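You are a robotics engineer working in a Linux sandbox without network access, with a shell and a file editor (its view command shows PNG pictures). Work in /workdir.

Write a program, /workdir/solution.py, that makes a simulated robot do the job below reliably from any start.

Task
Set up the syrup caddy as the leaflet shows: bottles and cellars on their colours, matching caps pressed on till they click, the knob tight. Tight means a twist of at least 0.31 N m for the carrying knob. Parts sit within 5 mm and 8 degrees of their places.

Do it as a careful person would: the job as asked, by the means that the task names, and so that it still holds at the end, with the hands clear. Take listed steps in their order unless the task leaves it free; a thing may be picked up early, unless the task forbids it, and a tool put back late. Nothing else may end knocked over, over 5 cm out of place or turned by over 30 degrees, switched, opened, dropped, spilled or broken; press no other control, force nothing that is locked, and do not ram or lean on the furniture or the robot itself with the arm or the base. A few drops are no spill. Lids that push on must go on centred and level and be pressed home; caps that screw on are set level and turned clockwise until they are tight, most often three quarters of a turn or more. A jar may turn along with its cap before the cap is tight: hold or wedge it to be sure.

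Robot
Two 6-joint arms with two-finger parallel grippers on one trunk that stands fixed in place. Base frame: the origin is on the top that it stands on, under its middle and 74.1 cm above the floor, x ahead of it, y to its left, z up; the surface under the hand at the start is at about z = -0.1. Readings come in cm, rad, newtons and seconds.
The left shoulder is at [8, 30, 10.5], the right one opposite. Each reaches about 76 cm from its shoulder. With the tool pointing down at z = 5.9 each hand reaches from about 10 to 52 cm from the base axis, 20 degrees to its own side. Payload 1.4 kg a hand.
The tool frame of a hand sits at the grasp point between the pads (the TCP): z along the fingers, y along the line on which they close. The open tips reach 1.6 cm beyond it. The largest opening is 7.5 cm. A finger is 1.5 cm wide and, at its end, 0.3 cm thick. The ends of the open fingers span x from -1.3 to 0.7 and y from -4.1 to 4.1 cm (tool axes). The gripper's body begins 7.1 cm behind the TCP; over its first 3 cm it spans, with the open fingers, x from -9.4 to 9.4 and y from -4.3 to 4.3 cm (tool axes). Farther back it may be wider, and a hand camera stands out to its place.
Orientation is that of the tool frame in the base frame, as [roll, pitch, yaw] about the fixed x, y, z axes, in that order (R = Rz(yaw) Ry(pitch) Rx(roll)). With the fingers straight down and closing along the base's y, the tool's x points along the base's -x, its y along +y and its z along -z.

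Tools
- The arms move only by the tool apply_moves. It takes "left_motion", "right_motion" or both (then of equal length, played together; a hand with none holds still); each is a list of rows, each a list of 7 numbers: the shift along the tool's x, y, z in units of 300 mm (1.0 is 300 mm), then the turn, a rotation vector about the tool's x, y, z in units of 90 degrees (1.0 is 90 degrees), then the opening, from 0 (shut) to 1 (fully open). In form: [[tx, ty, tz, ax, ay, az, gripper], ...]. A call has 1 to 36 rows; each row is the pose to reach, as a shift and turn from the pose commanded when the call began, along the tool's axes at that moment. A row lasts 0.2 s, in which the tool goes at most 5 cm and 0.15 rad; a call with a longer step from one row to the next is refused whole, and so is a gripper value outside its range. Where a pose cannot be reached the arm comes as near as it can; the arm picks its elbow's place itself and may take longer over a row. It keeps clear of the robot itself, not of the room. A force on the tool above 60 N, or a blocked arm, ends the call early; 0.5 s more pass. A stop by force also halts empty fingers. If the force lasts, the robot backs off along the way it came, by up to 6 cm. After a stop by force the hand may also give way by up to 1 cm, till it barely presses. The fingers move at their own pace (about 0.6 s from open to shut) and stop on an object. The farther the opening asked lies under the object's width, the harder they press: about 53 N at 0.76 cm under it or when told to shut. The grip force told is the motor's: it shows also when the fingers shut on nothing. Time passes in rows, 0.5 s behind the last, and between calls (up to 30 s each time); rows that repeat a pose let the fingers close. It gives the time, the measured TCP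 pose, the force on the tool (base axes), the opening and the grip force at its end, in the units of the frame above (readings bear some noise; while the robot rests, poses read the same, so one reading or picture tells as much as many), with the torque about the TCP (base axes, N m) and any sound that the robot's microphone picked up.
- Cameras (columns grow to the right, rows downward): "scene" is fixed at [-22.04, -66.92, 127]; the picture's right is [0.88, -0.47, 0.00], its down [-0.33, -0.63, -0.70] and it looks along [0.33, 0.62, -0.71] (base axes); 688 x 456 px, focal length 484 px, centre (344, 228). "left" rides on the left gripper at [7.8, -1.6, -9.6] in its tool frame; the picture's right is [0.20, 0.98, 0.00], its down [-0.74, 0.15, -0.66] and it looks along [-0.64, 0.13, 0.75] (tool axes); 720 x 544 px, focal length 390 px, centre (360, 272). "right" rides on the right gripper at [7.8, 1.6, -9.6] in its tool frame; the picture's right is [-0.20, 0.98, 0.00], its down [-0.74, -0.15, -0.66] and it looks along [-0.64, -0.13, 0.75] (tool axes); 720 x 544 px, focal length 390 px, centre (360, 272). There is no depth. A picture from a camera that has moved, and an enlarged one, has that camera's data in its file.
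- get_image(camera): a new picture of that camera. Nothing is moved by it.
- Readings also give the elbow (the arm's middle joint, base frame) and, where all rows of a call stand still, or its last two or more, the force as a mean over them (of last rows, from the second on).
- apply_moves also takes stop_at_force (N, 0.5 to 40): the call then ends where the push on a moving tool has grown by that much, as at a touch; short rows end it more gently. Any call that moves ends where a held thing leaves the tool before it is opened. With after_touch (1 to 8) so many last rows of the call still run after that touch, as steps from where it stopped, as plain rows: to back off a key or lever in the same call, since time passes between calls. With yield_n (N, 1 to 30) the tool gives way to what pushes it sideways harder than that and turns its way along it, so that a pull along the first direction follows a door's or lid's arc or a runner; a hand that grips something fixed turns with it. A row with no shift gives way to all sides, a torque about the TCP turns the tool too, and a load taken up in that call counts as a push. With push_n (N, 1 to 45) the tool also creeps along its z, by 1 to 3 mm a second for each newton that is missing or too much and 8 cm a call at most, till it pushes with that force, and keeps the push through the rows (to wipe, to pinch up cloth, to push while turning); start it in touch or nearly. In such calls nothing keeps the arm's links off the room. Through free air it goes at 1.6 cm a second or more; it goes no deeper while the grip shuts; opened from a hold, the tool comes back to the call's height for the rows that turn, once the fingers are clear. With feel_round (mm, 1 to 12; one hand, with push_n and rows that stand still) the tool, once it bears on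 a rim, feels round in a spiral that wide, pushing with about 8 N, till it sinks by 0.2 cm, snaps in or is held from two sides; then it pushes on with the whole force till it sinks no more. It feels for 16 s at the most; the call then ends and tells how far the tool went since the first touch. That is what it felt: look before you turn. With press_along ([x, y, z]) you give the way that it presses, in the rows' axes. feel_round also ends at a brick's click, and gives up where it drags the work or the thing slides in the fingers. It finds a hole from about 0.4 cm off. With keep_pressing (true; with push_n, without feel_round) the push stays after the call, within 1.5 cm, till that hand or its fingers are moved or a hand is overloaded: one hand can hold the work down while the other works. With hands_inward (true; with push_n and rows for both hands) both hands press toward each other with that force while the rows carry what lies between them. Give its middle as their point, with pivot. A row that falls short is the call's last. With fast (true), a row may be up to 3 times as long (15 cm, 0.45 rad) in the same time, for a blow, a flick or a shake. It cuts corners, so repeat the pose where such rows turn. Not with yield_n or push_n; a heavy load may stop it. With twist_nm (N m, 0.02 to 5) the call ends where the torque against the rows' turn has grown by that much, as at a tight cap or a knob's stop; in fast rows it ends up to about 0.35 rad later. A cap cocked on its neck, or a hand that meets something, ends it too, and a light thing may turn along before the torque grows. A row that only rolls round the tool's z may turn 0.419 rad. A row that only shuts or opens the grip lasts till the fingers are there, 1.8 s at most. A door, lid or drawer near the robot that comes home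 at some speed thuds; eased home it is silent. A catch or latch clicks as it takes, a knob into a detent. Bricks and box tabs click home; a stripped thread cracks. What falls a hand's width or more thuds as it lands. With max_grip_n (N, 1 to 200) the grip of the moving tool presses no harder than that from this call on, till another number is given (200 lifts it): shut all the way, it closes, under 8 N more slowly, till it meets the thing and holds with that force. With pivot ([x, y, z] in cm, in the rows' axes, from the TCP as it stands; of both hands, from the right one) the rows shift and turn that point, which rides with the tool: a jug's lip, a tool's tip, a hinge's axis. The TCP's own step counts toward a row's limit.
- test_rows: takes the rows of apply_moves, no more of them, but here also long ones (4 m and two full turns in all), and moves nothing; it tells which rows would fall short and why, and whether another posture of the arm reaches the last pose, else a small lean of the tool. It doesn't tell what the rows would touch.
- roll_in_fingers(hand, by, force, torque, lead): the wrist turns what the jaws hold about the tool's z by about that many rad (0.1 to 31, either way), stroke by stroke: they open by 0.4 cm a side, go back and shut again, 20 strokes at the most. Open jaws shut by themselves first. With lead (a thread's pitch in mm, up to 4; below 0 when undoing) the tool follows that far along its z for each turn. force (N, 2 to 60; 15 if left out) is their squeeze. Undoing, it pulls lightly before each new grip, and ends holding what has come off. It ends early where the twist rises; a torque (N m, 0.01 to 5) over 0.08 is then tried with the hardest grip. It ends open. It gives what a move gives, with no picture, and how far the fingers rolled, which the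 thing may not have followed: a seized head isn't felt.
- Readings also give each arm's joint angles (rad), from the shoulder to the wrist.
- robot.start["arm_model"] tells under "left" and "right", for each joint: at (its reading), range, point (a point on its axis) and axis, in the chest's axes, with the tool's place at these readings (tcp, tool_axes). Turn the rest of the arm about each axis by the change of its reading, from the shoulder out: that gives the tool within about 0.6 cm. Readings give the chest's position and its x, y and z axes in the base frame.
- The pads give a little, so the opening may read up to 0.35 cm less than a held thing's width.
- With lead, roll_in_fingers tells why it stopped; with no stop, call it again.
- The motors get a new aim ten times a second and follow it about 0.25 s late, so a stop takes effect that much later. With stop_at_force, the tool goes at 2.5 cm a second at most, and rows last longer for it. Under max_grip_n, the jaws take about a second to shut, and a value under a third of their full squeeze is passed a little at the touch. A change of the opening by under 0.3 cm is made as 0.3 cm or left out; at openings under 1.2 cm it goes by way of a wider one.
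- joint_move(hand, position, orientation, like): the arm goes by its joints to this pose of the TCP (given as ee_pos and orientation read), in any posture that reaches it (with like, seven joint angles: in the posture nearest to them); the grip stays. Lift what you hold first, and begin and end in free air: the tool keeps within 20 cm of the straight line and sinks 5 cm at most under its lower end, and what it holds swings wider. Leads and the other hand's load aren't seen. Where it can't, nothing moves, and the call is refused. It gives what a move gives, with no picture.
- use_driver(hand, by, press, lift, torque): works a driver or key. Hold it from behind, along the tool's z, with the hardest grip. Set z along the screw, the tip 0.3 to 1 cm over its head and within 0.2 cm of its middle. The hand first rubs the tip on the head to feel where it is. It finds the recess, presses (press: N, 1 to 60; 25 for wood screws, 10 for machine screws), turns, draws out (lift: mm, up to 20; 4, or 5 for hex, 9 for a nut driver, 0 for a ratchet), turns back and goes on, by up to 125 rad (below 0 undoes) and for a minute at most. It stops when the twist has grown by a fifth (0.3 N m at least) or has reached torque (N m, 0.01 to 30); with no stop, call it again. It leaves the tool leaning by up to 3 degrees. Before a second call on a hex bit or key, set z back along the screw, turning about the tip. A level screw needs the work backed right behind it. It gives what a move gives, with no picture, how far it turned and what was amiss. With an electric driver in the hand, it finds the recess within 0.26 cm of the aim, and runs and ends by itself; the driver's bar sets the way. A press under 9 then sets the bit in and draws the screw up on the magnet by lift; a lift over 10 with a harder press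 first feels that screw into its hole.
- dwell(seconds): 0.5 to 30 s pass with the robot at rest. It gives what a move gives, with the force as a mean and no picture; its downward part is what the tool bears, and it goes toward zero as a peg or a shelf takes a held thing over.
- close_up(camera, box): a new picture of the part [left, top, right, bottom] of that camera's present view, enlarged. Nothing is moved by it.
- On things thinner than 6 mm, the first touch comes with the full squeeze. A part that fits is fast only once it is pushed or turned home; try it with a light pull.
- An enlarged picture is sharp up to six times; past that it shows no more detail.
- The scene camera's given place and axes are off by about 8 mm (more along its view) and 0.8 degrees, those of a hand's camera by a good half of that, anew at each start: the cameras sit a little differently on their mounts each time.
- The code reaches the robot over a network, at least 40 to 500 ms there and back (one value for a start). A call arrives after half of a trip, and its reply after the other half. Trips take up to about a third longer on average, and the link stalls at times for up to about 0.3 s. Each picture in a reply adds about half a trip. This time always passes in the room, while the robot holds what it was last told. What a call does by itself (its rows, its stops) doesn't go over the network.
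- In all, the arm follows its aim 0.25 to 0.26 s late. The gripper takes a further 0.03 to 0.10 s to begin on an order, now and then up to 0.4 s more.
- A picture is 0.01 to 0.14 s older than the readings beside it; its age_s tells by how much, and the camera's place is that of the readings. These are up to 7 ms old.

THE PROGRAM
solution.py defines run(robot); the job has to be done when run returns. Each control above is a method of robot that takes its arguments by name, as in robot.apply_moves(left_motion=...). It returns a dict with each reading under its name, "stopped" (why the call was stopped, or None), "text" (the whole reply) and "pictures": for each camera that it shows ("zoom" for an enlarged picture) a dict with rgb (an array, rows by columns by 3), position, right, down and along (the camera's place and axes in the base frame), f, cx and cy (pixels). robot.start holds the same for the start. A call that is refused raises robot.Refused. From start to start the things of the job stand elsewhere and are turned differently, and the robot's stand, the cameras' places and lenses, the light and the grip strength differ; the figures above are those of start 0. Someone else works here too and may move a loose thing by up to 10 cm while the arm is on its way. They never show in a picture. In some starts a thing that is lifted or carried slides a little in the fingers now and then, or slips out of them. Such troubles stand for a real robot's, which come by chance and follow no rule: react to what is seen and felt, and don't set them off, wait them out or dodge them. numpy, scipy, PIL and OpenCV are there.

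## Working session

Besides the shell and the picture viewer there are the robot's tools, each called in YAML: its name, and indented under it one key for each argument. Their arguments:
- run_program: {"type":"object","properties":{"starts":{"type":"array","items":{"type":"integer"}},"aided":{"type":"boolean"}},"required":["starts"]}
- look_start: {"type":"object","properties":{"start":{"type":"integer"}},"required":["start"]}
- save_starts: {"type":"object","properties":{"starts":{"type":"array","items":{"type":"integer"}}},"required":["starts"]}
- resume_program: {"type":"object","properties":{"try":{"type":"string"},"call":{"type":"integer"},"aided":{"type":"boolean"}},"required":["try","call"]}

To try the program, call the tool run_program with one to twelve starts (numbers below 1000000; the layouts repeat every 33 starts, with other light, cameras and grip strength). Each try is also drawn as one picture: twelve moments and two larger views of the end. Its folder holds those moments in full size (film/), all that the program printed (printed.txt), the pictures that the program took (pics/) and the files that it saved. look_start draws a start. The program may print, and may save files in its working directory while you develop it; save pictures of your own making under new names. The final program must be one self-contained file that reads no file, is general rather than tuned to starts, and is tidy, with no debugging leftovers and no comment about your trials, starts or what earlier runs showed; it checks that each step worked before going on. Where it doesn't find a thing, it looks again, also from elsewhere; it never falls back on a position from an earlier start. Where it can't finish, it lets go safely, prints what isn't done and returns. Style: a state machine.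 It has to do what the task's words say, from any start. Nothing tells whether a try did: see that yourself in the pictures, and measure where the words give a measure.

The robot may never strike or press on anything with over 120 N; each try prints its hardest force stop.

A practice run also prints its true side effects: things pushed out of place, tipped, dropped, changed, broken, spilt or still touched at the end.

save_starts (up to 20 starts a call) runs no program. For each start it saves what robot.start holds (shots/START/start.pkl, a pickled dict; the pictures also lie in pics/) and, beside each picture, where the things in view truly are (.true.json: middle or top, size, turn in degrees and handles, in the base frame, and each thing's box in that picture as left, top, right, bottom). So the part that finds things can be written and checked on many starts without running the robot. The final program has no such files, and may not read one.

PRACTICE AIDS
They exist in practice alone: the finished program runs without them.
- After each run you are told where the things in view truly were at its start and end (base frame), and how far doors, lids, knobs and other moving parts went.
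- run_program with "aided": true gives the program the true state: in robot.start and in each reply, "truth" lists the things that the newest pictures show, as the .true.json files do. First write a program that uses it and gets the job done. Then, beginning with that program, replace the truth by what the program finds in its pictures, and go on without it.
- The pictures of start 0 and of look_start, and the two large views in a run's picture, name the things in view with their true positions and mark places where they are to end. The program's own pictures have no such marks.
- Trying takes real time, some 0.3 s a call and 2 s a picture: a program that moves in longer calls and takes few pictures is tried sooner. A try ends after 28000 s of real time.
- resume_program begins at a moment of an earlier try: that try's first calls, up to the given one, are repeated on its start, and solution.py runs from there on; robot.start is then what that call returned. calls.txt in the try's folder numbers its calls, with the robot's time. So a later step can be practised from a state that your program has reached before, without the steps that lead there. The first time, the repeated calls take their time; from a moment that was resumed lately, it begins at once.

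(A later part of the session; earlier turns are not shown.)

run_program:
  starts: [232,233,235,237,238,239,240,243,244,246,248,249]
  aided: true

```text
start 232: the program ran to its end; ended at 1239 s after 665 calls; force stops 0; side effects: none; picture: runs/059_start232/film.png
truly, at the start (base frame, cm): syrup caddy base middle [21.2, 6.8, 7.2], turned -3.0 degrees; maple syrup bottle middle [36.2, 27.9, 5.2], turned -84.0 degrees; cherry syrup bottle middle [34.7, 41.8, 5.2], turned -84.0 degrees; blueberry syrup bottle middle [35.5, 34.8, 5.2], turned -84.0 degrees; apple syrup bottle middle [28.8, 37.7, 5.2], turned -84.0 degrees; small salt cellar middle [16.2, 36.8, 4.1], turned -84.0 degrees; small pepper cellar middle [16.5, 42.3, 4.1], turned -84.0 degrees; guide plate middle [38.0, -15.3, 2.9], turned -82.0 degrees; short spacer middle [23.4, -12.1, 1.7], turned 59.0 degrees; long spacer middle [27.5, -19.8, 3.4], turned 127.0 degrees; hotcake sign middle [21.5, -22.2, 4.1], turned -82.0 degrees; yellow pour cap middle [18.5, 27.7, 2.0], turned 82.0 degrees; red pour cap middle [24.3, 26.6, 2.0], turned -84.0 degrees; blue pour cap middle [23.5, 33.6, 2.0], turned -84.0 degrees; green pour cap middle [29.9, 30.2, 2.0], turned -84.0 degrees; carrying knob middle [26.8, -26.2, 2.3], turned -30.0 degrees
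truly, at the end (base frame, cm): syrup caddy base middle [21.2, 6.8, 7.2], turned -3.0 degrees; maple syrup bottle middle [15.0, 3.4, 6.0], turned 137.0 degrees; cherry syrup bottle middle [26.9, 2.6, 6.0], turned -88.0 degrees; blueberry syrup bottle middle [15.5, 9.4, 6.0], turned 175.0 degrees; apple syrup bottle middle [27.3, 8.6, 6.0], turned -40.0 degrees; small salt cellar middle [20.8, 2.0, 4.9], turned 145.0 degrees; small pepper cellar middle [21.4, 9.7, 4.9], turned 102.0 degrees; guide plate middle [21.2, 5.9, 5.4], turned -4.0 degrees; long spacer middle [21.1, 5.9, 10.0], turned -175.0 degrees; hotcake sign middle [21.6, 13.7, 4.9], turned -3.0 degrees; yellow pour cap middle [15.0, 3.4, 11.2], turned -82.0 degrees; red pour cap middle [26.9, 2.6, 11.2], turned -80.0 degrees; blue pour cap middle [15.5, 9.4, 11.2], turned -147.0 degrees; green pour cap middle [27.3, 8.6, 11.2], turned -80.0 degrees; carrying knob middle [21.2, 6.0, 15.0], turned 44.0 degrees; teal t-shirt middle [26.4, -40.7, 2.2], its own corners (two of the hem, then the upper outer ends) [[23.6, -35.9, 0.3], [27.0, -41.0, 0.1], [20.6, -44.6, 0.1], [37.4, -35.1, 0.1]], the middle of its top edge [30.4, -44.9, 0.2], 22% lying open
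The knob is tight: 0.56 N m.
The caddy is set up.

start 233: the program ran to its end; ended at 1298 s after 653 calls; force stops 0; side effects: none; picture: runs/059_start233/film.png
truly, at the start (base frame, cm): syrup caddy base middle [31.9, 7.5, 6.6], turned 12.0 degrees; maple syrup bottle middle [44.2, 25.3, 4.5], turned -85.0 degrees; cherry syrup bottle middle [43.0, 39.2, 4.5], turned -85.0 degrees; blueberry syrup bottle middle [43.6, 32.3, 4.5], turned -85.0 degrees; apple syrup bottle middle [37.0, 35.2, 4.5], turned -85.0 degrees; small salt cellar middle [24.3, 34.6, 3.4], turned -85.0 degrees; small pepper cellar middle [25.0, 26.7, 3.4], turned -85.0 degrees; guide plate middle [45.6, -16.7, 2.2], turned -85.0 degrees; short spacer middle [35.6, -9.1, 1.0], turned -178.0 degrees; long spacer middle [33.1, -20.4, 2.8], turned 41.0 degrees; hotcake sign middle [28.7, -22.7, 3.5], turned -85.0 degrees; yellow pour cap middle [31.1, 38.2, 1.4], turned -85.0 degrees; red pour cap middle [31.0, 24.7, 1.4], turned 176.0 degrees; blue pour cap middle [31.7, 31.3, 1.4], turned -85.0 degrees; green pour cap middle [38.0, 27.8, 1.4], turned -85.0 degrees; carrying knob middle [27.2, -15.6, 1.7], turned 18.0 degrees
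truly, at the end (base frame, cm): syrup caddy base middle [31.8, 7.4, 6.6], turned 12.0 degrees; maple syrup bottle middle [26.6, 2.6, 5.3], turned 151.0 degrees; cherry syrup bottle middle [38.4, 4.9, 5.3], turned -74.0 degrees; blueberry syrup bottle middle [25.4, 8.7, 5.3], turned -170.0 degrees; apple syrup bottle middle [37.1, 10.6, 5.3], turned -31.0 degrees; small salt cellar middle [32.8, 2.9, 4.2], turned -150.0 degrees; small pepper cellar middle [31.3, 10.6, 4.2], turned -159.0 degrees; guide plate middle [32.0, 6.6, 4.7], turned 11.0 degrees; long spacer middle [32.0, 6.7, 9.4], turned 83.0 degrees; hotcake sign middle [30.5, 14.2, 4.3], turned -169.0 degrees; yellow pour cap middle [26.6, 2.6, 10.6], turned -141.0 degrees; red pour cap middle [38.4, 4.9, 10.6], turned -152.0 degrees; blue pour cap middle [25.4, 8.7, 10.6], turned -104.0 degrees; green pour cap middle [37.1, 10.6, 10.6], turned -74.0 degrees; carrying knob middle [32.0, 6.6, 14.4], turned 47.0 degrees; teal t-shirt middle [32.9, -43.1, 1.5], its own corners (two of the hem, then the upper outer ends) [[30.2, -38.2, -0.4], [33.6, -43.4, -0.5], [27.1, -46.9, -0.6], [44.0, -37.7, -0.5]], the middle of its top edge [36.8, -47.3, -0.5], 22% lying open
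The knob is tight: 0.59 N m.
The caddy is set up.

start 235: the program ran to its end; ended at 1275 s after 658 calls; force stops 0; side effects: none; picture: runs/059_start235/film.png
truly, at the start (base frame, cm): syrup caddy base middle [26.3, -12.2, 7.1], turned -176.0 degrees; maple syrup bottle middle [39.9, 9.4, 5.0], turned -82.0 degrees; cherry syrup bottle middle [39.7, 22.6, 5.0], turned -79.0 degrees; blueberry syrup bottle middle [38.9, 16.3, 5.0], turned -82.0 degrees; apple syrup bottle middle [32.2, 18.9, 5.0], turned -82.0 degrees; small salt cellar middle [20.7, 20.9, 3.9], turned 113.0 degrees; small pepper cellar middle [22.5, 8.7, 3.9], turned -63.0 degrees; guide plate middle [43.4, -32.5, 2.7], turned -82.0 degrees; long spacer middle [33.6, -29.6, 3.3], turned -102.0 degrees; hotcake sign middle [26.9, -39.4, 4.0], turned -82.0 degrees; yellow pour cap middle [26.1, 21.6, 1.9], turned -82.0 degrees; red pour cap middle [28.0, 7.7, 1.9], turned -82.0 degrees; blue pour cap middle [27.0, 14.7, 1.9], turned -82.0 degrees; green pour cap middle [33.5, 11.5, 1.9], turned -82.0 degrees; carrying knob middle [30.8, -40.5, 2.2], turned -3.0 degrees; brown drying tray middle [36.7, -33.5, 0.6], turned -82.0 degrees
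truly, at the end (base frame, cm): syrup caddy base middle [26.4, -12.1, 7.1], turned -177.0 degrees; maple syrup bottle middle [32.2, -7.9, 5.8], turned -93.0 degrees; cherry syrup bottle middle [20.3, -8.8, 5.8], turned -106.0 degrees; blueberry syrup bottle middle [32.5, -14.0, 5.8], turned -29.0 degrees; apple syrup bottle middle [20.4, -14.9, 5.8], turned -118.0 degrees; small salt cellar middle [26.2, -7.1, 4.7], turned 48.0 degrees; small pepper cellar middle [26.7, -15.4, 4.7], turned -46.0 degrees; guide plate middle [26.4, -11.3, 5.2], turned 3.0 degrees; short spacer middle [26.3, -11.3, 2.3], turned -77.0 degrees; long spacer middle [26.4, -11.3, 9.8], turned -84.0 degrees; hotcake sign middle [26.8, -19.0, 4.8], turned 3.0 degrees; yellow pour cap middle [32.2, -7.9, 11.1], turned -140.0 degrees; red pour cap middle [20.3, -8.8, 11.1], turned -27.0 degrees; blue pour cap middle [32.5, -14.0, 11.1], turned -161.0 degrees; green pour cap middle [20.4, -14.9, 11.1], turned -101.0 degrees; carrying knob middle [26.4, -11.3, 14.8], turned 42.0 degrees
The knob is tight: 0.50 N m.
The caddy is set up.

start 237: the program ran to its end; ended at 1262 s after 675 calls; force stops 0; side effects: none; picture: runs/059_start237/film.png
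truly, at the start (base frame, cm): syrup caddy base middle [38.7, 6.4, 7.1], turned 86.0 degrees; maple syrup bottle middle [41.4, 25.7, 5.1], turned -81.0 degrees; cherry syrup bottle middle [39.3, 39.6, 5.1], turned -81.0 degrees; blueberry syrup bottle middle [40.3, 32.7, 5.1], turned -81.0 degrees; apple syrup bottle middle [33.6, 35.1, 5.1], turned -81.0 degrees; small salt cellar middle [20.3, 30.4, 4.0], turned 95.0 degrees; small pepper cellar middle [23.6, 24.6, 4.0], turned 13.0 degrees; guide plate middle [51.5, -24.0, 2.7], turned 105.0 degrees; short spacer middle [38.1, -13.5, 1.6], turned 23.0 degrees; long spacer middle [31.5, -21.9, 3.3], turned 77.0 degrees; hotcake sign middle [28.2, -23.1, 4.0], turned -83.0 degrees; yellow pour cap middle [27.4, 37.7, 1.9], turned -81.0 degrees; red pour cap middle [29.6, 23.9, 1.9], turned -81.0 degrees; blue pour cap middle [22.4, 36.5, 1.9], turned -80.0 degrees; green pour cap middle [35.0, 27.8, 1.9], turned -81.0 degrees; carrying knob middle [33.4, -26.8, 2.2], turned 87.0 degrees
truly, at the end (base frame, cm): syrup caddy base middle [38.7, 6.3, 7.1], turned 85.0 degrees; maple syrup bottle middle [42.1, 0.1, 5.9], turned -117.0 degrees; cherry syrup bottle middle [43.1, 12.1, 5.9], turned -5.0 degrees; blueberry syrup bottle middle [35.7, 0.6, 5.9], turned -121.0 degrees; apple syrup bottle middle [36.9, 12.4, 5.9], turned -137.0 degrees; small salt cellar middle [43.4, 5.7, 4.8], turned 75.0 degrees; small pepper cellar middle [35.5, 6.6, 4.8], turned -120.0 degrees; guide plate middle [39.6, 6.2, 5.3], turned 84.0 degrees; long spacer middle [39.5, 6.2, 9.9], turned 178.0 degrees; hotcake sign middle [31.9, 7.0, 4.8], turned 85.0 degrees; yellow pour cap middle [42.1, 0.1, 11.1], turned -78.0 degrees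; red pour cap middle [43.1, 12.1, 11.1], turned 19.0 degrees; blue pour cap middle [35.7, 0.6, 11.1], turned -24.0 degrees; green pour cap middle [36.9, 12.4, 11.1], turned -135.0 degrees; carrying knob middle [39.6, 6.2, 14.9], turned 155.0 degrees; teal t-shirt middle [33.1, -43.4, 2.0], its own corners (two of the hem, then the upper outer ends) [[30.2, -38.6, 0.2], [33.8, -43.7, 0.0], [27.4, -47.3, 0.0], [44.0, -37.7, 0.0]], the middle of its top edge [37.2, -47.5, 0.0], 22% lying open
The knob is tight: 0.50 N m.
The caddy is set up.

start 238: the program ran to its end; ended at 1211 s after 667 calls; force stops 0; side effects: none; picture: runs/059_start238/film.png
truly, at the start (base frame, cm): syrup caddy base middle [20.7, -12.0, 6.6], turned -162.0 degrees; maple syrup bottle middle [38.8, 8.2, 4.6], turned -85.0 degrees; cherry syrup bottle middle [39.1, 23.9, 4.6], turned -129.0 degrees; blueberry syrup bottle middle [38.2, 15.2, 4.6], turned -85.0 degrees; apple syrup bottle middle [31.6, 18.1, 4.6], turned -85.0 degrees; small salt cellar middle [18.9, 17.5, 3.5], turned -85.0 degrees; small pepper cellar middle [19.6, 9.6, 3.5], turned -85.0 degrees; guide plate middle [40.2, -33.8, 2.3], turned -85.0 degrees; short spacer middle [25.2, -29.5, 1.1], turned 152.0 degrees; long spacer middle [29.7, -34.0, 2.8], turned -165.0 degrees; hotcake sign middle [23.4, -39.8, 3.5], turned -85.0 degrees; yellow pour cap middle [25.4, 19.4, 1.4], turned 1.0 degrees; red pour cap middle [26.8, 7.2, 1.4], turned -85.0 degrees; blue pour cap middle [26.2, 14.1, 1.4], turned -85.0 degrees; green pour cap middle [32.5, 10.7, 1.4], turned -85.0 degrees; carrying knob middle [29.5, -41.3, 1.7], turned -85.0 degrees
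truly, at the end (base frame, cm): syrup caddy base middle [22.1, -12.0, 6.6], turned -167.0 degrees; maple syrup bottle middle [26.8, -6.9, 5.4], turned 102.0 degrees; cherry syrup bottle middle [15.2, -9.7, 5.4], turned 179.0 degrees; blueberry syrup bottle middle [28.3, -12.9, 5.4], turned -32.0 degrees; small pepper cellar middle [23.0, -15.3, 4.3], turned -63.0 degrees; guide plate middle [21.9, -11.2, 4.8], turned 14.0 degrees; long spacer middle [22.0, -11.3, 9.4], turned -152.0 degrees; hotcake sign middle [23.7, -18.7, 4.3], turned 13.0 degrees; yellow pour cap middle [26.8, -6.9, 10.6], turned 98.0 degrees; red pour cap middle [15.2, -9.7, 10.6], turned -18.0 degrees; blue pour cap middle [28.3, -12.9, 10.6], turned -28.0 degrees; green pour cap middle [17.0, -15.6, 10.6], turned -107.0 degrees; carrying knob middle [21.9, -11.2, 14.4], turned 9.0 degrees; red napkin middle [21.5, 40.9, 0.8], its own corners [[17.5, 43.4, -0.6], [14.4, 34.4, 0.7], [20.8, 26.4, -0.5], [32.3, 49.6, -0.6]], 37% lying open; teal t-shirt middle [27.6, -60.2, 1.6], its own corners (two of the hem, then the upper outer ends) [[24.9, -55.4, -0.3], [28.3, -60.5, -0.5], [21.8, -64.0, -0.5], [38.7, -54.8, -0.5]], the middle of its top edge [31.5, -64.4, -0.4], 22% lying open; brown drying tray middle [33.4, -34.4, 0.2], turned -85.0 degrees
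The knob is tight: 0.51 N m.
The caddy is set up.

start 239: the program ran to its end; ended at 1250 s after 659 calls; force stops 0; side effects: none; picture: runs/059_start239/film.png
truly, at the start (base frame, cm): syrup caddy base middle [37.8, 9.6, 6.9], turned 20.0 degrees; maple syrup bottle middle [44.0, 26.9, 4.9], turned -82.0 degrees; cherry syrup bottle middle [42.0, 40.8, 4.9], turned -82.0 degrees; blueberry syrup bottle middle [44.6, 34.3, 4.9], turned 95.0 degrees; apple syrup bottle middle [36.3, 36.4, 4.9], turned -82.0 degrees; small salt cellar middle [23.6, 35.1, 3.8], turned -82.0 degrees; small pepper cellar middle [24.8, 27.2, 3.8], turned -82.0 degrees; guide plate middle [47.9, -15.0, 2.6], turned -82.0 degrees; short spacer middle [37.9, -15.6, 1.4], turned 48.0 degrees; long spacer middle [29.3, -13.1, 3.1], turned -95.0 degrees; hotcake sign middle [31.4, -21.9, 3.8], turned -82.0 degrees; yellow pour cap middle [30.1, 39.0, 1.7], turned -82.0 degrees; red pour cap middle [26.2, 22.1, 1.7], turned 107.0 degrees; blue pour cap middle [31.1, 32.1, 1.7], turned -82.0 degrees; green pour cap middle [32.8, 26.0, 1.7], turned 18.0 degrees; carrying knob middle [37.7, -23.0, 2.0], turned -82.0 degrees
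truly, at the end (base frame, cm): syrup caddy base middle [37.2, 9.6, 6.9], turned 20.0 degrees; maple syrup bottle middle [32.9, 4.0, 5.7], turned 179.0 degrees; cherry syrup bottle middle [44.2, 7.8, 5.7], turned -146.0 degrees; blueberry syrup bottle middle [30.9, 9.7, 5.7], turned 10.0 degrees; apple syrup bottle middle [42.0, 13.7, 5.7], turned -25.0 degrees; small salt cellar middle [38.7, 5.1, 4.6], turned -161.0 degrees; small pepper cellar middle [36.0, 12.7, 4.6], turned -152.0 degrees; guide plate middle [37.5, 8.8, 5.1], turned 20.0 degrees; long spacer middle [37.5, 8.8, 9.7], turned -106.0 degrees; hotcake sign middle [34.9, 16.1, 4.6], turned -160.0 degrees; yellow pour cap middle [32.9, 4.0, 10.9], turned -130.0 degrees; red pour cap middle [44.2, 7.8, 10.9], turned -165.0 degrees; blue pour cap middle [30.9, 9.7, 10.9], turned -92.0 degrees; green pour cap middle [42.0, 13.7, 10.9], turned 45.0 degrees; carrying knob middle [37.5, 8.8, 14.7], turned -40.0 degrees; teal t-shirt middle [36.9, -42.0, 1.9], its own corners (two of the hem, then the upper outer ends) [[33.9, -37.3, 0.0], [37.5, -42.3, -0.1], [31.2, -46.1, -0.2], [47.6, -36.0, -0.2]], the middle of its top edge [41.0, -46.0, -0.1], 22% lying open
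The knob is tight: 0.58 N m.
The caddy is set up.

start 240: the program ran to its end; ended at 1220 s after 654 calls; force stops 0; side effects: none; picture: runs/059_start240/film.png
truly, at the start (base frame, cm): syrup caddy base middle [29.5, 5.3, 6.3], turned -85.0 degrees; maple syrup bottle middle [44.5, 23.5, 4.2], turned -85.0 degrees; cherry syrup bottle middle [43.4, 37.5, 4.2], turned -85.0 degrees; blueberry syrup bottle middle [46.2, 31.5, 4.2], turned 9.0 degrees; apple syrup bottle middle [37.0, 38.0, 4.2], turned -79.0 degrees; small salt cellar middle [23.1, 37.7, 3.1], turned 117.0 degrees; small pepper cellar middle [30.1, 30.2, 3.1], turned -98.0 degrees; guide plate middle [45.7, -18.5, 1.9], turned -85.0 degrees; short spacer middle [26.6, -13.8, 0.7], turned -143.0 degrees; long spacer middle [34.4, -19.5, 2.5], turned -85.0 degrees; hotcake sign middle [28.8, -24.4, 3.2], turned -85.0 degrees; yellow pour cap middle [31.4, 36.5, 1.1], turned -85.0 degrees; red pour cap middle [32.5, 22.5, 1.1], turned -85.0 degrees; blue pour cap middle [24.5, 19.7, 1.1], turned 74.0 degrees; green pour cap middle [38.3, 26.0, 1.1], turned -85.0 degrees; carrying knob middle [35.6, -24.6, 1.4], turned 144.0 degrees
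truly, at the end (base frame, cm): syrup caddy base middle [29.6, 5.3, 6.3], turned -85.0 degrees; maple syrup bottle middle [25.2, 10.8, 5.0], turned -118.0 degrees; cherry syrup bottle middle [26.3, -0.8, 5.0], turned 172.0 degrees; blueberry syrup bottle middle [31.5, 11.4, 5.0], turned 119.0 degrees; apple syrup bottle middle [32.2, -0.5, 5.0], turned -126.0 degrees; small salt cellar middle [24.9, 5.1, 3.9], turned -44.0 degrees; small pepper cellar middle [32.9, 5.5, 3.9], turned -55.0 degrees; guide plate middle [28.8, 5.2, 4.4], turned -86.0 degrees; long spacer middle [28.8, 5.2, 9.1], turned -81.0 degrees; hotcake sign middle [36.5, 5.8, 4.0], turned -85.0 degrees; yellow pour cap middle [25.2, 10.8, 10.3], turned -157.0 degrees; red pour cap middle [26.3, -0.8, 10.3], turned 142.0 degrees; blue pour cap middle [31.5, 11.4, 10.3], turned 108.0 degrees; green pour cap middle [32.2, -0.5, 10.3], turned -102.0 degrees; carrying knob middle [28.7, 5.2, 14.1], turned -154.0 degrees; teal t-shirt middle [33.0, -44.8, 1.2], its own corners (two of the hem, then the upper outer ends) [[30.2, -40.0, -0.7], [33.6, -45.2, -0.8], [27.1, -48.6, -0.9], [44.1, -39.5, -0.8]], the middle of its top edge [36.8, -49.1, -0.8], 22% lying open
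The knob is tight: 0.54 N m.
The caddy is set up.

start 243: the program ran to its end; ended at 1445 s after 765 calls; force stops 0; side effects: none; picture: runs/059_start243/film.png
truly, at the start (base frame, cm): syrup caddy base middle [30.6, 4.5, 7.2], turned -90.0 degrees; maple syrup bottle middle [48.2, 21.4, 5.1], turned -92.0 degrees; cherry syrup bottle middle [48.7, 35.4, 5.1], turned -92.0 degrees; blueberry syrup bottle middle [48.5, 28.4, 5.1], turned -92.0 degrees; apple syrup bottle middle [28.0, 24.8, 5.1], turned -137.0 degrees; small salt cellar middle [31.0, 31.1, 4.0], turned -76.0 degrees; small pepper cellar middle [28.5, 37.7, 4.0], turned 67.0 degrees; guide plate middle [44.6, -20.5, 2.8], turned -92.0 degrees; short spacer middle [28.9, -14.1, 1.6], turned -176.0 degrees; long spacer middle [26.6, -18.3, 3.4], turned -17.0 degrees; hotcake sign middle [27.2, -24.5, 4.1], turned -92.0 degrees; yellow pour cap middle [36.7, 35.8, 2.0], turned -92.0 degrees; red pour cap middle [34.9, 22.6, 2.0], turned 39.0 degrees; blue pour cap middle [36.5, 28.8, 2.0], turned -92.0 degrees; green pour cap middle [42.3, 24.6, 2.0], turned -92.0 degrees; carrying knob middle [33.1, -26.7, 2.3], turned -92.0 degrees
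truly, at the end (base frame, cm): syrup caddy base middle [30.7, 4.5, 7.2], turned -90.0 degrees; maple syrup bottle middle [26.8, 10.4, 5.9], turned -115.0 degrees; cherry syrup bottle middle [26.5, -1.5, 5.9], turned 176.0 degrees; blueberry syrup bottle middle [33.0, 10.5, 5.9], turned -65.0 degrees; apple syrup bottle middle [32.8, -1.5, 5.9], turned -152.0 degrees; small salt cellar middle [25.9, 4.6, 4.8], turned 123.0 degrees; small pepper cellar middle [33.7, 4.2, 4.8], turned 87.0 degrees; guide plate middle [29.8, 4.5, 5.3], turned -92.0 degrees; long spacer middle [29.7, 4.5, 10.0], turned -40.0 degrees; hotcake sign middle [37.5, 4.4, 4.9], turned -89.0 degrees; yellow pour cap middle [26.8, 10.4, 11.2], turned -162.0 degrees; red pour cap middle [26.5, -1.5, 11.2], turned 30.0 degrees; blue pour cap middle [33.0, 10.5, 11.2], turned -53.0 degrees; green pour cap middle [32.8, -1.5, 11.2], turned -133.0 degrees; carrying knob middle [29.8, 4.5, 15.0], turned -29.0 degrees; teal t-shirt middle [29.0, -45.2, 2.1], its own corners (two of the hem, then the upper outer ends) [[26.8, -40.1, 0.2], [29.6, -45.6, 0.1], [22.7, -48.3, 0.0], [40.6, -41.2, 0.1]], the middle of its top edge [32.3, -49.9, 0.1], 22% lying open
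The knob is tight: 0.49 N m.
insert: the green cap does not go in
insert: the green cap does not go in
The caddy is set up.

start 244: the program ran to its end; ended at 1269 s after 687 calls; force stops 0; side effects: none; picture: runs/059_start244/film.png
truly, at the start (base frame, cm): syrup caddy base middle [32.9, -2.2, 6.5], turned -102.0 degrees; maple syrup bottle middle [47.5, 11.2, 4.4], turned -101.0 degrees; cherry syrup bottle middle [50.2, 25.0, 4.4], turned -101.0 degrees; blueberry syrup bottle middle [48.9, 18.1, 4.4], turned -101.0 degrees; apple syrup bottle middle [43.4, 22.8, 4.4], turned -101.0 degrees; small salt cellar middle [29.9, 25.0, 3.3], turned -96.0 degrees; small pepper cellar middle [27.7, 15.8, 3.3], turned 177.0 degrees; guide plate middle [37.2, -29.5, 2.1], turned -101.0 degrees; short spacer middle [20.0, -20.1, 0.9], turned 134.0 degrees; long spacer middle [24.0, -28.3, 2.7], turned 49.0 degrees; hotcake sign middle [19.4, -30.6, 3.4], turned -101.0 degrees; yellow pour cap middle [38.4, 27.3, 1.3], turned -101.0 degrees; red pour cap middle [35.7, 13.6, 1.3], turned -101.0 degrees; blue pour cap middle [37.1, 20.4, 1.3], turned -101.0 degrees; green pour cap middle [42.2, 15.3, 1.3], turned -101.0 degrees; carrying knob middle [22.9, -34.5, 1.6], turned 4.0 degrees
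truly, at the end (base frame, cm): syrup caddy base middle [33.0, -2.2, 6.5], turned -102.0 degrees; maple syrup bottle middle [30.5, 4.4, 5.2], turned -136.0 degrees; cherry syrup bottle middle [27.9, -7.3, 5.2], turned -151.0 degrees; blueberry syrup bottle middle [36.3, 3.0, 5.2], turned -128.0 degrees; apple syrup bottle middle [33.8, -8.6, 5.2], turned -134.0 degrees; small salt cellar middle [28.0, -1.1, 4.1], turned 124.0 degrees; small pepper cellar middle [35.8, -3.0, 4.1], turned -144.0 degrees; guide plate middle [32.1, -2.0, 4.6], turned -103.0 degrees; long spacer middle [32.1, -2.0, 9.3], turned 103.0 degrees; hotcake sign middle [39.7, -3.6, 4.2], turned -102.0 degrees; yellow pour cap middle [30.5, 4.4, 10.5], turned -106.0 degrees; red pour cap middle [27.9, -7.3, 10.5], turned -107.0 degrees; blue pour cap middle [36.3, 3.0, 10.5], turned -61.0 degrees; green pour cap middle [33.8, -8.6, 10.5], turned -136.0 degrees; carrying knob middle [32.1, -2.0, 14.3], turned 94.0 degrees; teal t-shirt middle [17.8, -51.4, 1.4], its own corners (two of the hem, then the upper outer ends) [[16.5, -46.0, -0.5], [18.3, -51.9, -0.6], [11.1, -53.4, -0.7], [29.9, -49.3, -0.6]], the middle of its top edge [20.3, -56.5, -0.6], 22% lying open
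The knob is tight: 0.52 N m.
insert: the sign does not go in
The caddy is set up.

start 246: the program ran to its end; ended at 1368 s after 664 calls; force stops 0; side effects: none; picture: runs/059_start246/film.png
truly, at the start (base frame, cm): syrup caddy base middle [37.0, 5.9, 6.9], turned -79.0 degrees; maple syrup bottle middle [45.0, 23.1, 4.9], turned -86.0 degrees; cherry syrup bottle middle [44.0, 37.0, 4.9], turned -86.0 degrees; blueberry syrup bottle middle [44.5, 30.1, 4.9], turned -86.0 degrees; apple syrup bottle middle [38.0, 33.1, 4.9], turned -86.0 degrees; small salt cellar middle [26.1, 19.2, 3.8], turned 84.0 degrees; small pepper cellar middle [39.6, 20.2, 3.8], turned -18.0 degrees; guide plate middle [45.2, -19.6, 2.6], turned -86.0 degrees; short spacer middle [31.9, -15.0, 1.4], turned -85.0 degrees; long spacer middle [34.0, -20.3, 3.1], turned -86.0 degrees; hotcake sign middle [28.3, -25.2, 3.8], turned -86.0 degrees; yellow pour cap middle [32.1, 36.2, 1.7], turned -86.0 degrees; red pour cap middle [25.6, 27.3, 1.7], turned 45.0 degrees; blue pour cap middle [31.7, 30.9, 1.7], turned -166.0 degrees; green pour cap middle [38.8, 25.7, 1.7], turned -86.0 degrees; carrying knob middle [34.4, -26.8, 2.0], turned -86.0 degrees
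truly, at the end (base frame, cm): syrup caddy base middle [37.1, 5.6, 6.9], turned -80.0 degrees; maple syrup bottle middle [32.0, 10.8, 5.7], turned -110.0 degrees; cherry syrup bottle middle [34.4, -0.8, 5.7], turned -159.0 degrees; blueberry syrup bottle middle [38.2, 11.8, 5.7], turned 22.0 degrees; apple syrup bottle middle [40.2, 0.2, 5.7], turned -121.0 degrees; small salt cellar middle [32.2, 4.9, 4.6], turned -18.0 degrees; small pepper cellar middle [40.1, 6.2, 4.6], turned 143.0 degrees; guide plate middle [36.3, 5.4, 5.1], turned -80.0 degrees; long spacer middle [36.3, 5.5, 9.7], turned -82.0 degrees; hotcake sign middle [43.8, 6.8, 4.6], turned -80.0 degrees; yellow pour cap middle [32.0, 10.8, 10.9], turned -84.0 degrees; red pour cap middle [34.4, -0.8, 10.9], turned -12.0 degrees; blue pour cap middle [38.2, 11.8, 10.9], turned -162.0 degrees; green pour cap middle [40.2, 0.2, 10.9], turned -120.0 degrees; carrying knob middle [36.3, 5.5, 14.7], turned -36.0 degrees; teal t-shirt middle [32.6, -45.1, 1.9], its own corners (two of the hem, then the upper outer ends) [[29.9, -40.2, 0.0], [33.2, -45.4, -0.2], [26.6, -48.8, -0.2], [43.7, -39.9, -0.2]], the middle of its top edge [36.4, -49.4, -0.1], 22% lying open
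The knob is tight: 0.57 N m.
The caddy is set up.

start 248: the program ran to its end; ended at 1194 s after 660 calls; force stops 0; side effects: none; picture: runs/059_start248/film.png
truly, at the start (base frame, cm): syrup caddy base middle [29.4, 4.0, 6.6], turned -105.0 degrees; maple syrup bottle middle [41.7, 21.1, 4.5], turned -91.0 degrees; cherry syrup bottle middle [42.0, 35.1, 4.5], turned -91.0 degrees; blueberry syrup bottle middle [41.8, 28.1, 4.5], turned -91.0 degrees; apple syrup bottle middle [35.6, 31.7, 4.5], turned -91.0 degrees; small salt cellar middle [24.7, 36.0, 3.4], turned 34.0 degrees; small pepper cellar middle [29.0, 19.4, 3.4], turned 118.0 degrees; guide plate middle [39.5, -26.7, 2.2], turned 1.0 degrees; short spacer middle [29.5, -14.0, 1.0], turned 135.0 degrees; long spacer middle [20.0, -15.6, 2.8], turned 43.0 degrees; hotcake sign middle [20.6, -26.9, 3.5], turned -89.0 degrees; yellow pour cap middle [30.0, 35.4, 1.4], turned -91.0 degrees; red pour cap middle [21.7, 30.1, 1.4], turned -149.0 degrees; blue pour cap middle [27.5, 26.4, 1.4], turned -3.0 degrees; green pour cap middle [35.8, 19.7, 1.4], turned -171.0 degrees; carrying knob middle [26.6, -28.8, 1.7], turned -89.0 degrees
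truly, at the end (base frame, cm): syrup caddy base middle [29.4, 4.0, 6.6], turned -105.0 degrees; maple syrup bottle middle [27.3, 10.8, 5.3], turned -128.0 degrees; cherry syrup bottle middle [24.0, -0.6, 5.3], turned 171.0 degrees; blueberry syrup bottle middle [33.2, 9.0, 5.3], turned 65.0 degrees; apple syrup bottle middle [30.0, -2.3, 5.3], turned -150.0 degrees; small salt cellar middle [24.7, 5.3, 4.2], turned -148.0 degrees; small pepper cellar middle [32.3, 3.1, 4.2], turned 168.0 degrees; guide plate middle [28.6, 4.2, 4.7], turned 73.0 degrees; long spacer middle [28.5, 4.2, 9.3], turned 103.0 degrees; hotcake sign middle [36.0, 2.1, 4.3], turned -105.0 degrees; yellow pour cap middle [27.3, 10.8, 10.6], turned 123.0 degrees; red pour cap middle [24.0, -0.6, 10.6], turned 88.0 degrees; blue pour cap middle [33.2, 9.0, 10.6], turned 18.0 degrees; green pour cap middle [30.0, -2.3, 10.6], turned -134.0 degrees; carrying knob middle [28.6, 4.2, 14.3], turned -3.0 degrees; teal t-shirt middle [23.1, -45.7, 1.5], its own corners (two of the hem, then the upper outer ends) [[20.9, -40.6, -0.4], [23.7, -46.1, -0.5], [16.9, -48.8, -0.6], [34.7, -41.6, -0.5]], the middle of its top edge [26.5, -50.3, -0.5], 22% lying open
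The knob is tight: 0.60 N m.
The caddy is set up.

start 249: the program ran to its end; ended at 1218 s after 661 calls; force stops 0; side effects: none; picture: runs/059_start249/film.png
truly, at the start (base frame, cm): syrup caddy base middle [23.0, -23.2, 7.1], turned -113.0 degrees; maple syrup bottle middle [44.7, -10.9, 5.0], turned -103.0 degrees; cherry syrup bottle middle [47.9, 2.7, 5.0], turned -103.0 degrees; blueberry syrup bottle middle [46.3, -4.1, 5.0], turned -103.0 degrees; apple syrup bottle middle [40.9, 0.7, 5.0], turned -103.0 degrees; small salt cellar middle [29.5, 6.2, 3.9], turned 31.0 degrees; small pepper cellar middle [28.7, -3.3, 3.9], turned -136.0 degrees; guide plate middle [32.8, -50.7, 2.7], turned -104.0 degrees; long spacer middle [18.0, -56.3, 3.3], turned -151.0 degrees; hotcake sign middle [14.9, -50.9, 4.0], turned -104.0 degrees; yellow pour cap middle [36.2, 5.4, 1.9], turned -103.0 degrees; red pour cap middle [33.0, -8.2, 1.9], turned -103.0 degrees; blue pour cap middle [34.6, -1.4, 1.9], turned -103.0 degrees; green pour cap middle [39.5, -6.6, 1.9], turned -103.0 degrees; red napkin middle [39.4, 25.4, 1.3], its own corners [[36.5, 29.1, -0.1], [30.6, 21.6, 1.2], [34.2, 11.9, 0.0], [52.5, 30.2, -0.1]], 37% lying open; syrup caddy leaflet middle [55.7, -31.6, 13.1], turned -104.0 degrees
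truly, at the end (base frame, cm): syrup caddy base middle [21.3, -23.1, 7.1], turned -121.0 degrees; maple syrup bottle middle [21.1, -16.1, 5.8], turned -135.0 degrees; cherry syrup bottle middle [15.0, -26.1, 5.8], turned -135.0 degrees; blueberry syrup bottle middle [26.3, -19.4, 5.8], turned -139.0 degrees; apple syrup bottle middle [20.1, -29.5, 5.8], turned -59.0 degrees; small salt cellar middle [17.1, -20.6, 4.7], turned -30.0 degrees; small pepper cellar middle [23.8, -24.7, 4.7], turned 96.0 degrees; guide plate middle [20.6, -22.7, 5.2], turned -122.0 degrees; long spacer middle [20.6, -22.7, 9.9], turned -78.0 degrees; hotcake sign middle [27.0, -26.6, 4.8], turned 59.0 degrees; yellow pour cap middle [21.1, -16.1, 11.1], turned -68.0 degrees; red pour cap middle [15.0, -26.1, 11.1], turned -120.0 degrees; blue pour cap middle [26.3, -19.4, 11.1], turned -112.0 degrees; green pour cap middle [20.1, -29.5, 11.1], turned 173.0 degrees; carrying knob middle [20.6, -22.7, 14.9], turned -121.0 degrees; brown drying tray middle [26.2, -49.1, 0.6], turned -104.0 degrees
The knob is tight: 0.56 N m.
The caddy is set up.
```

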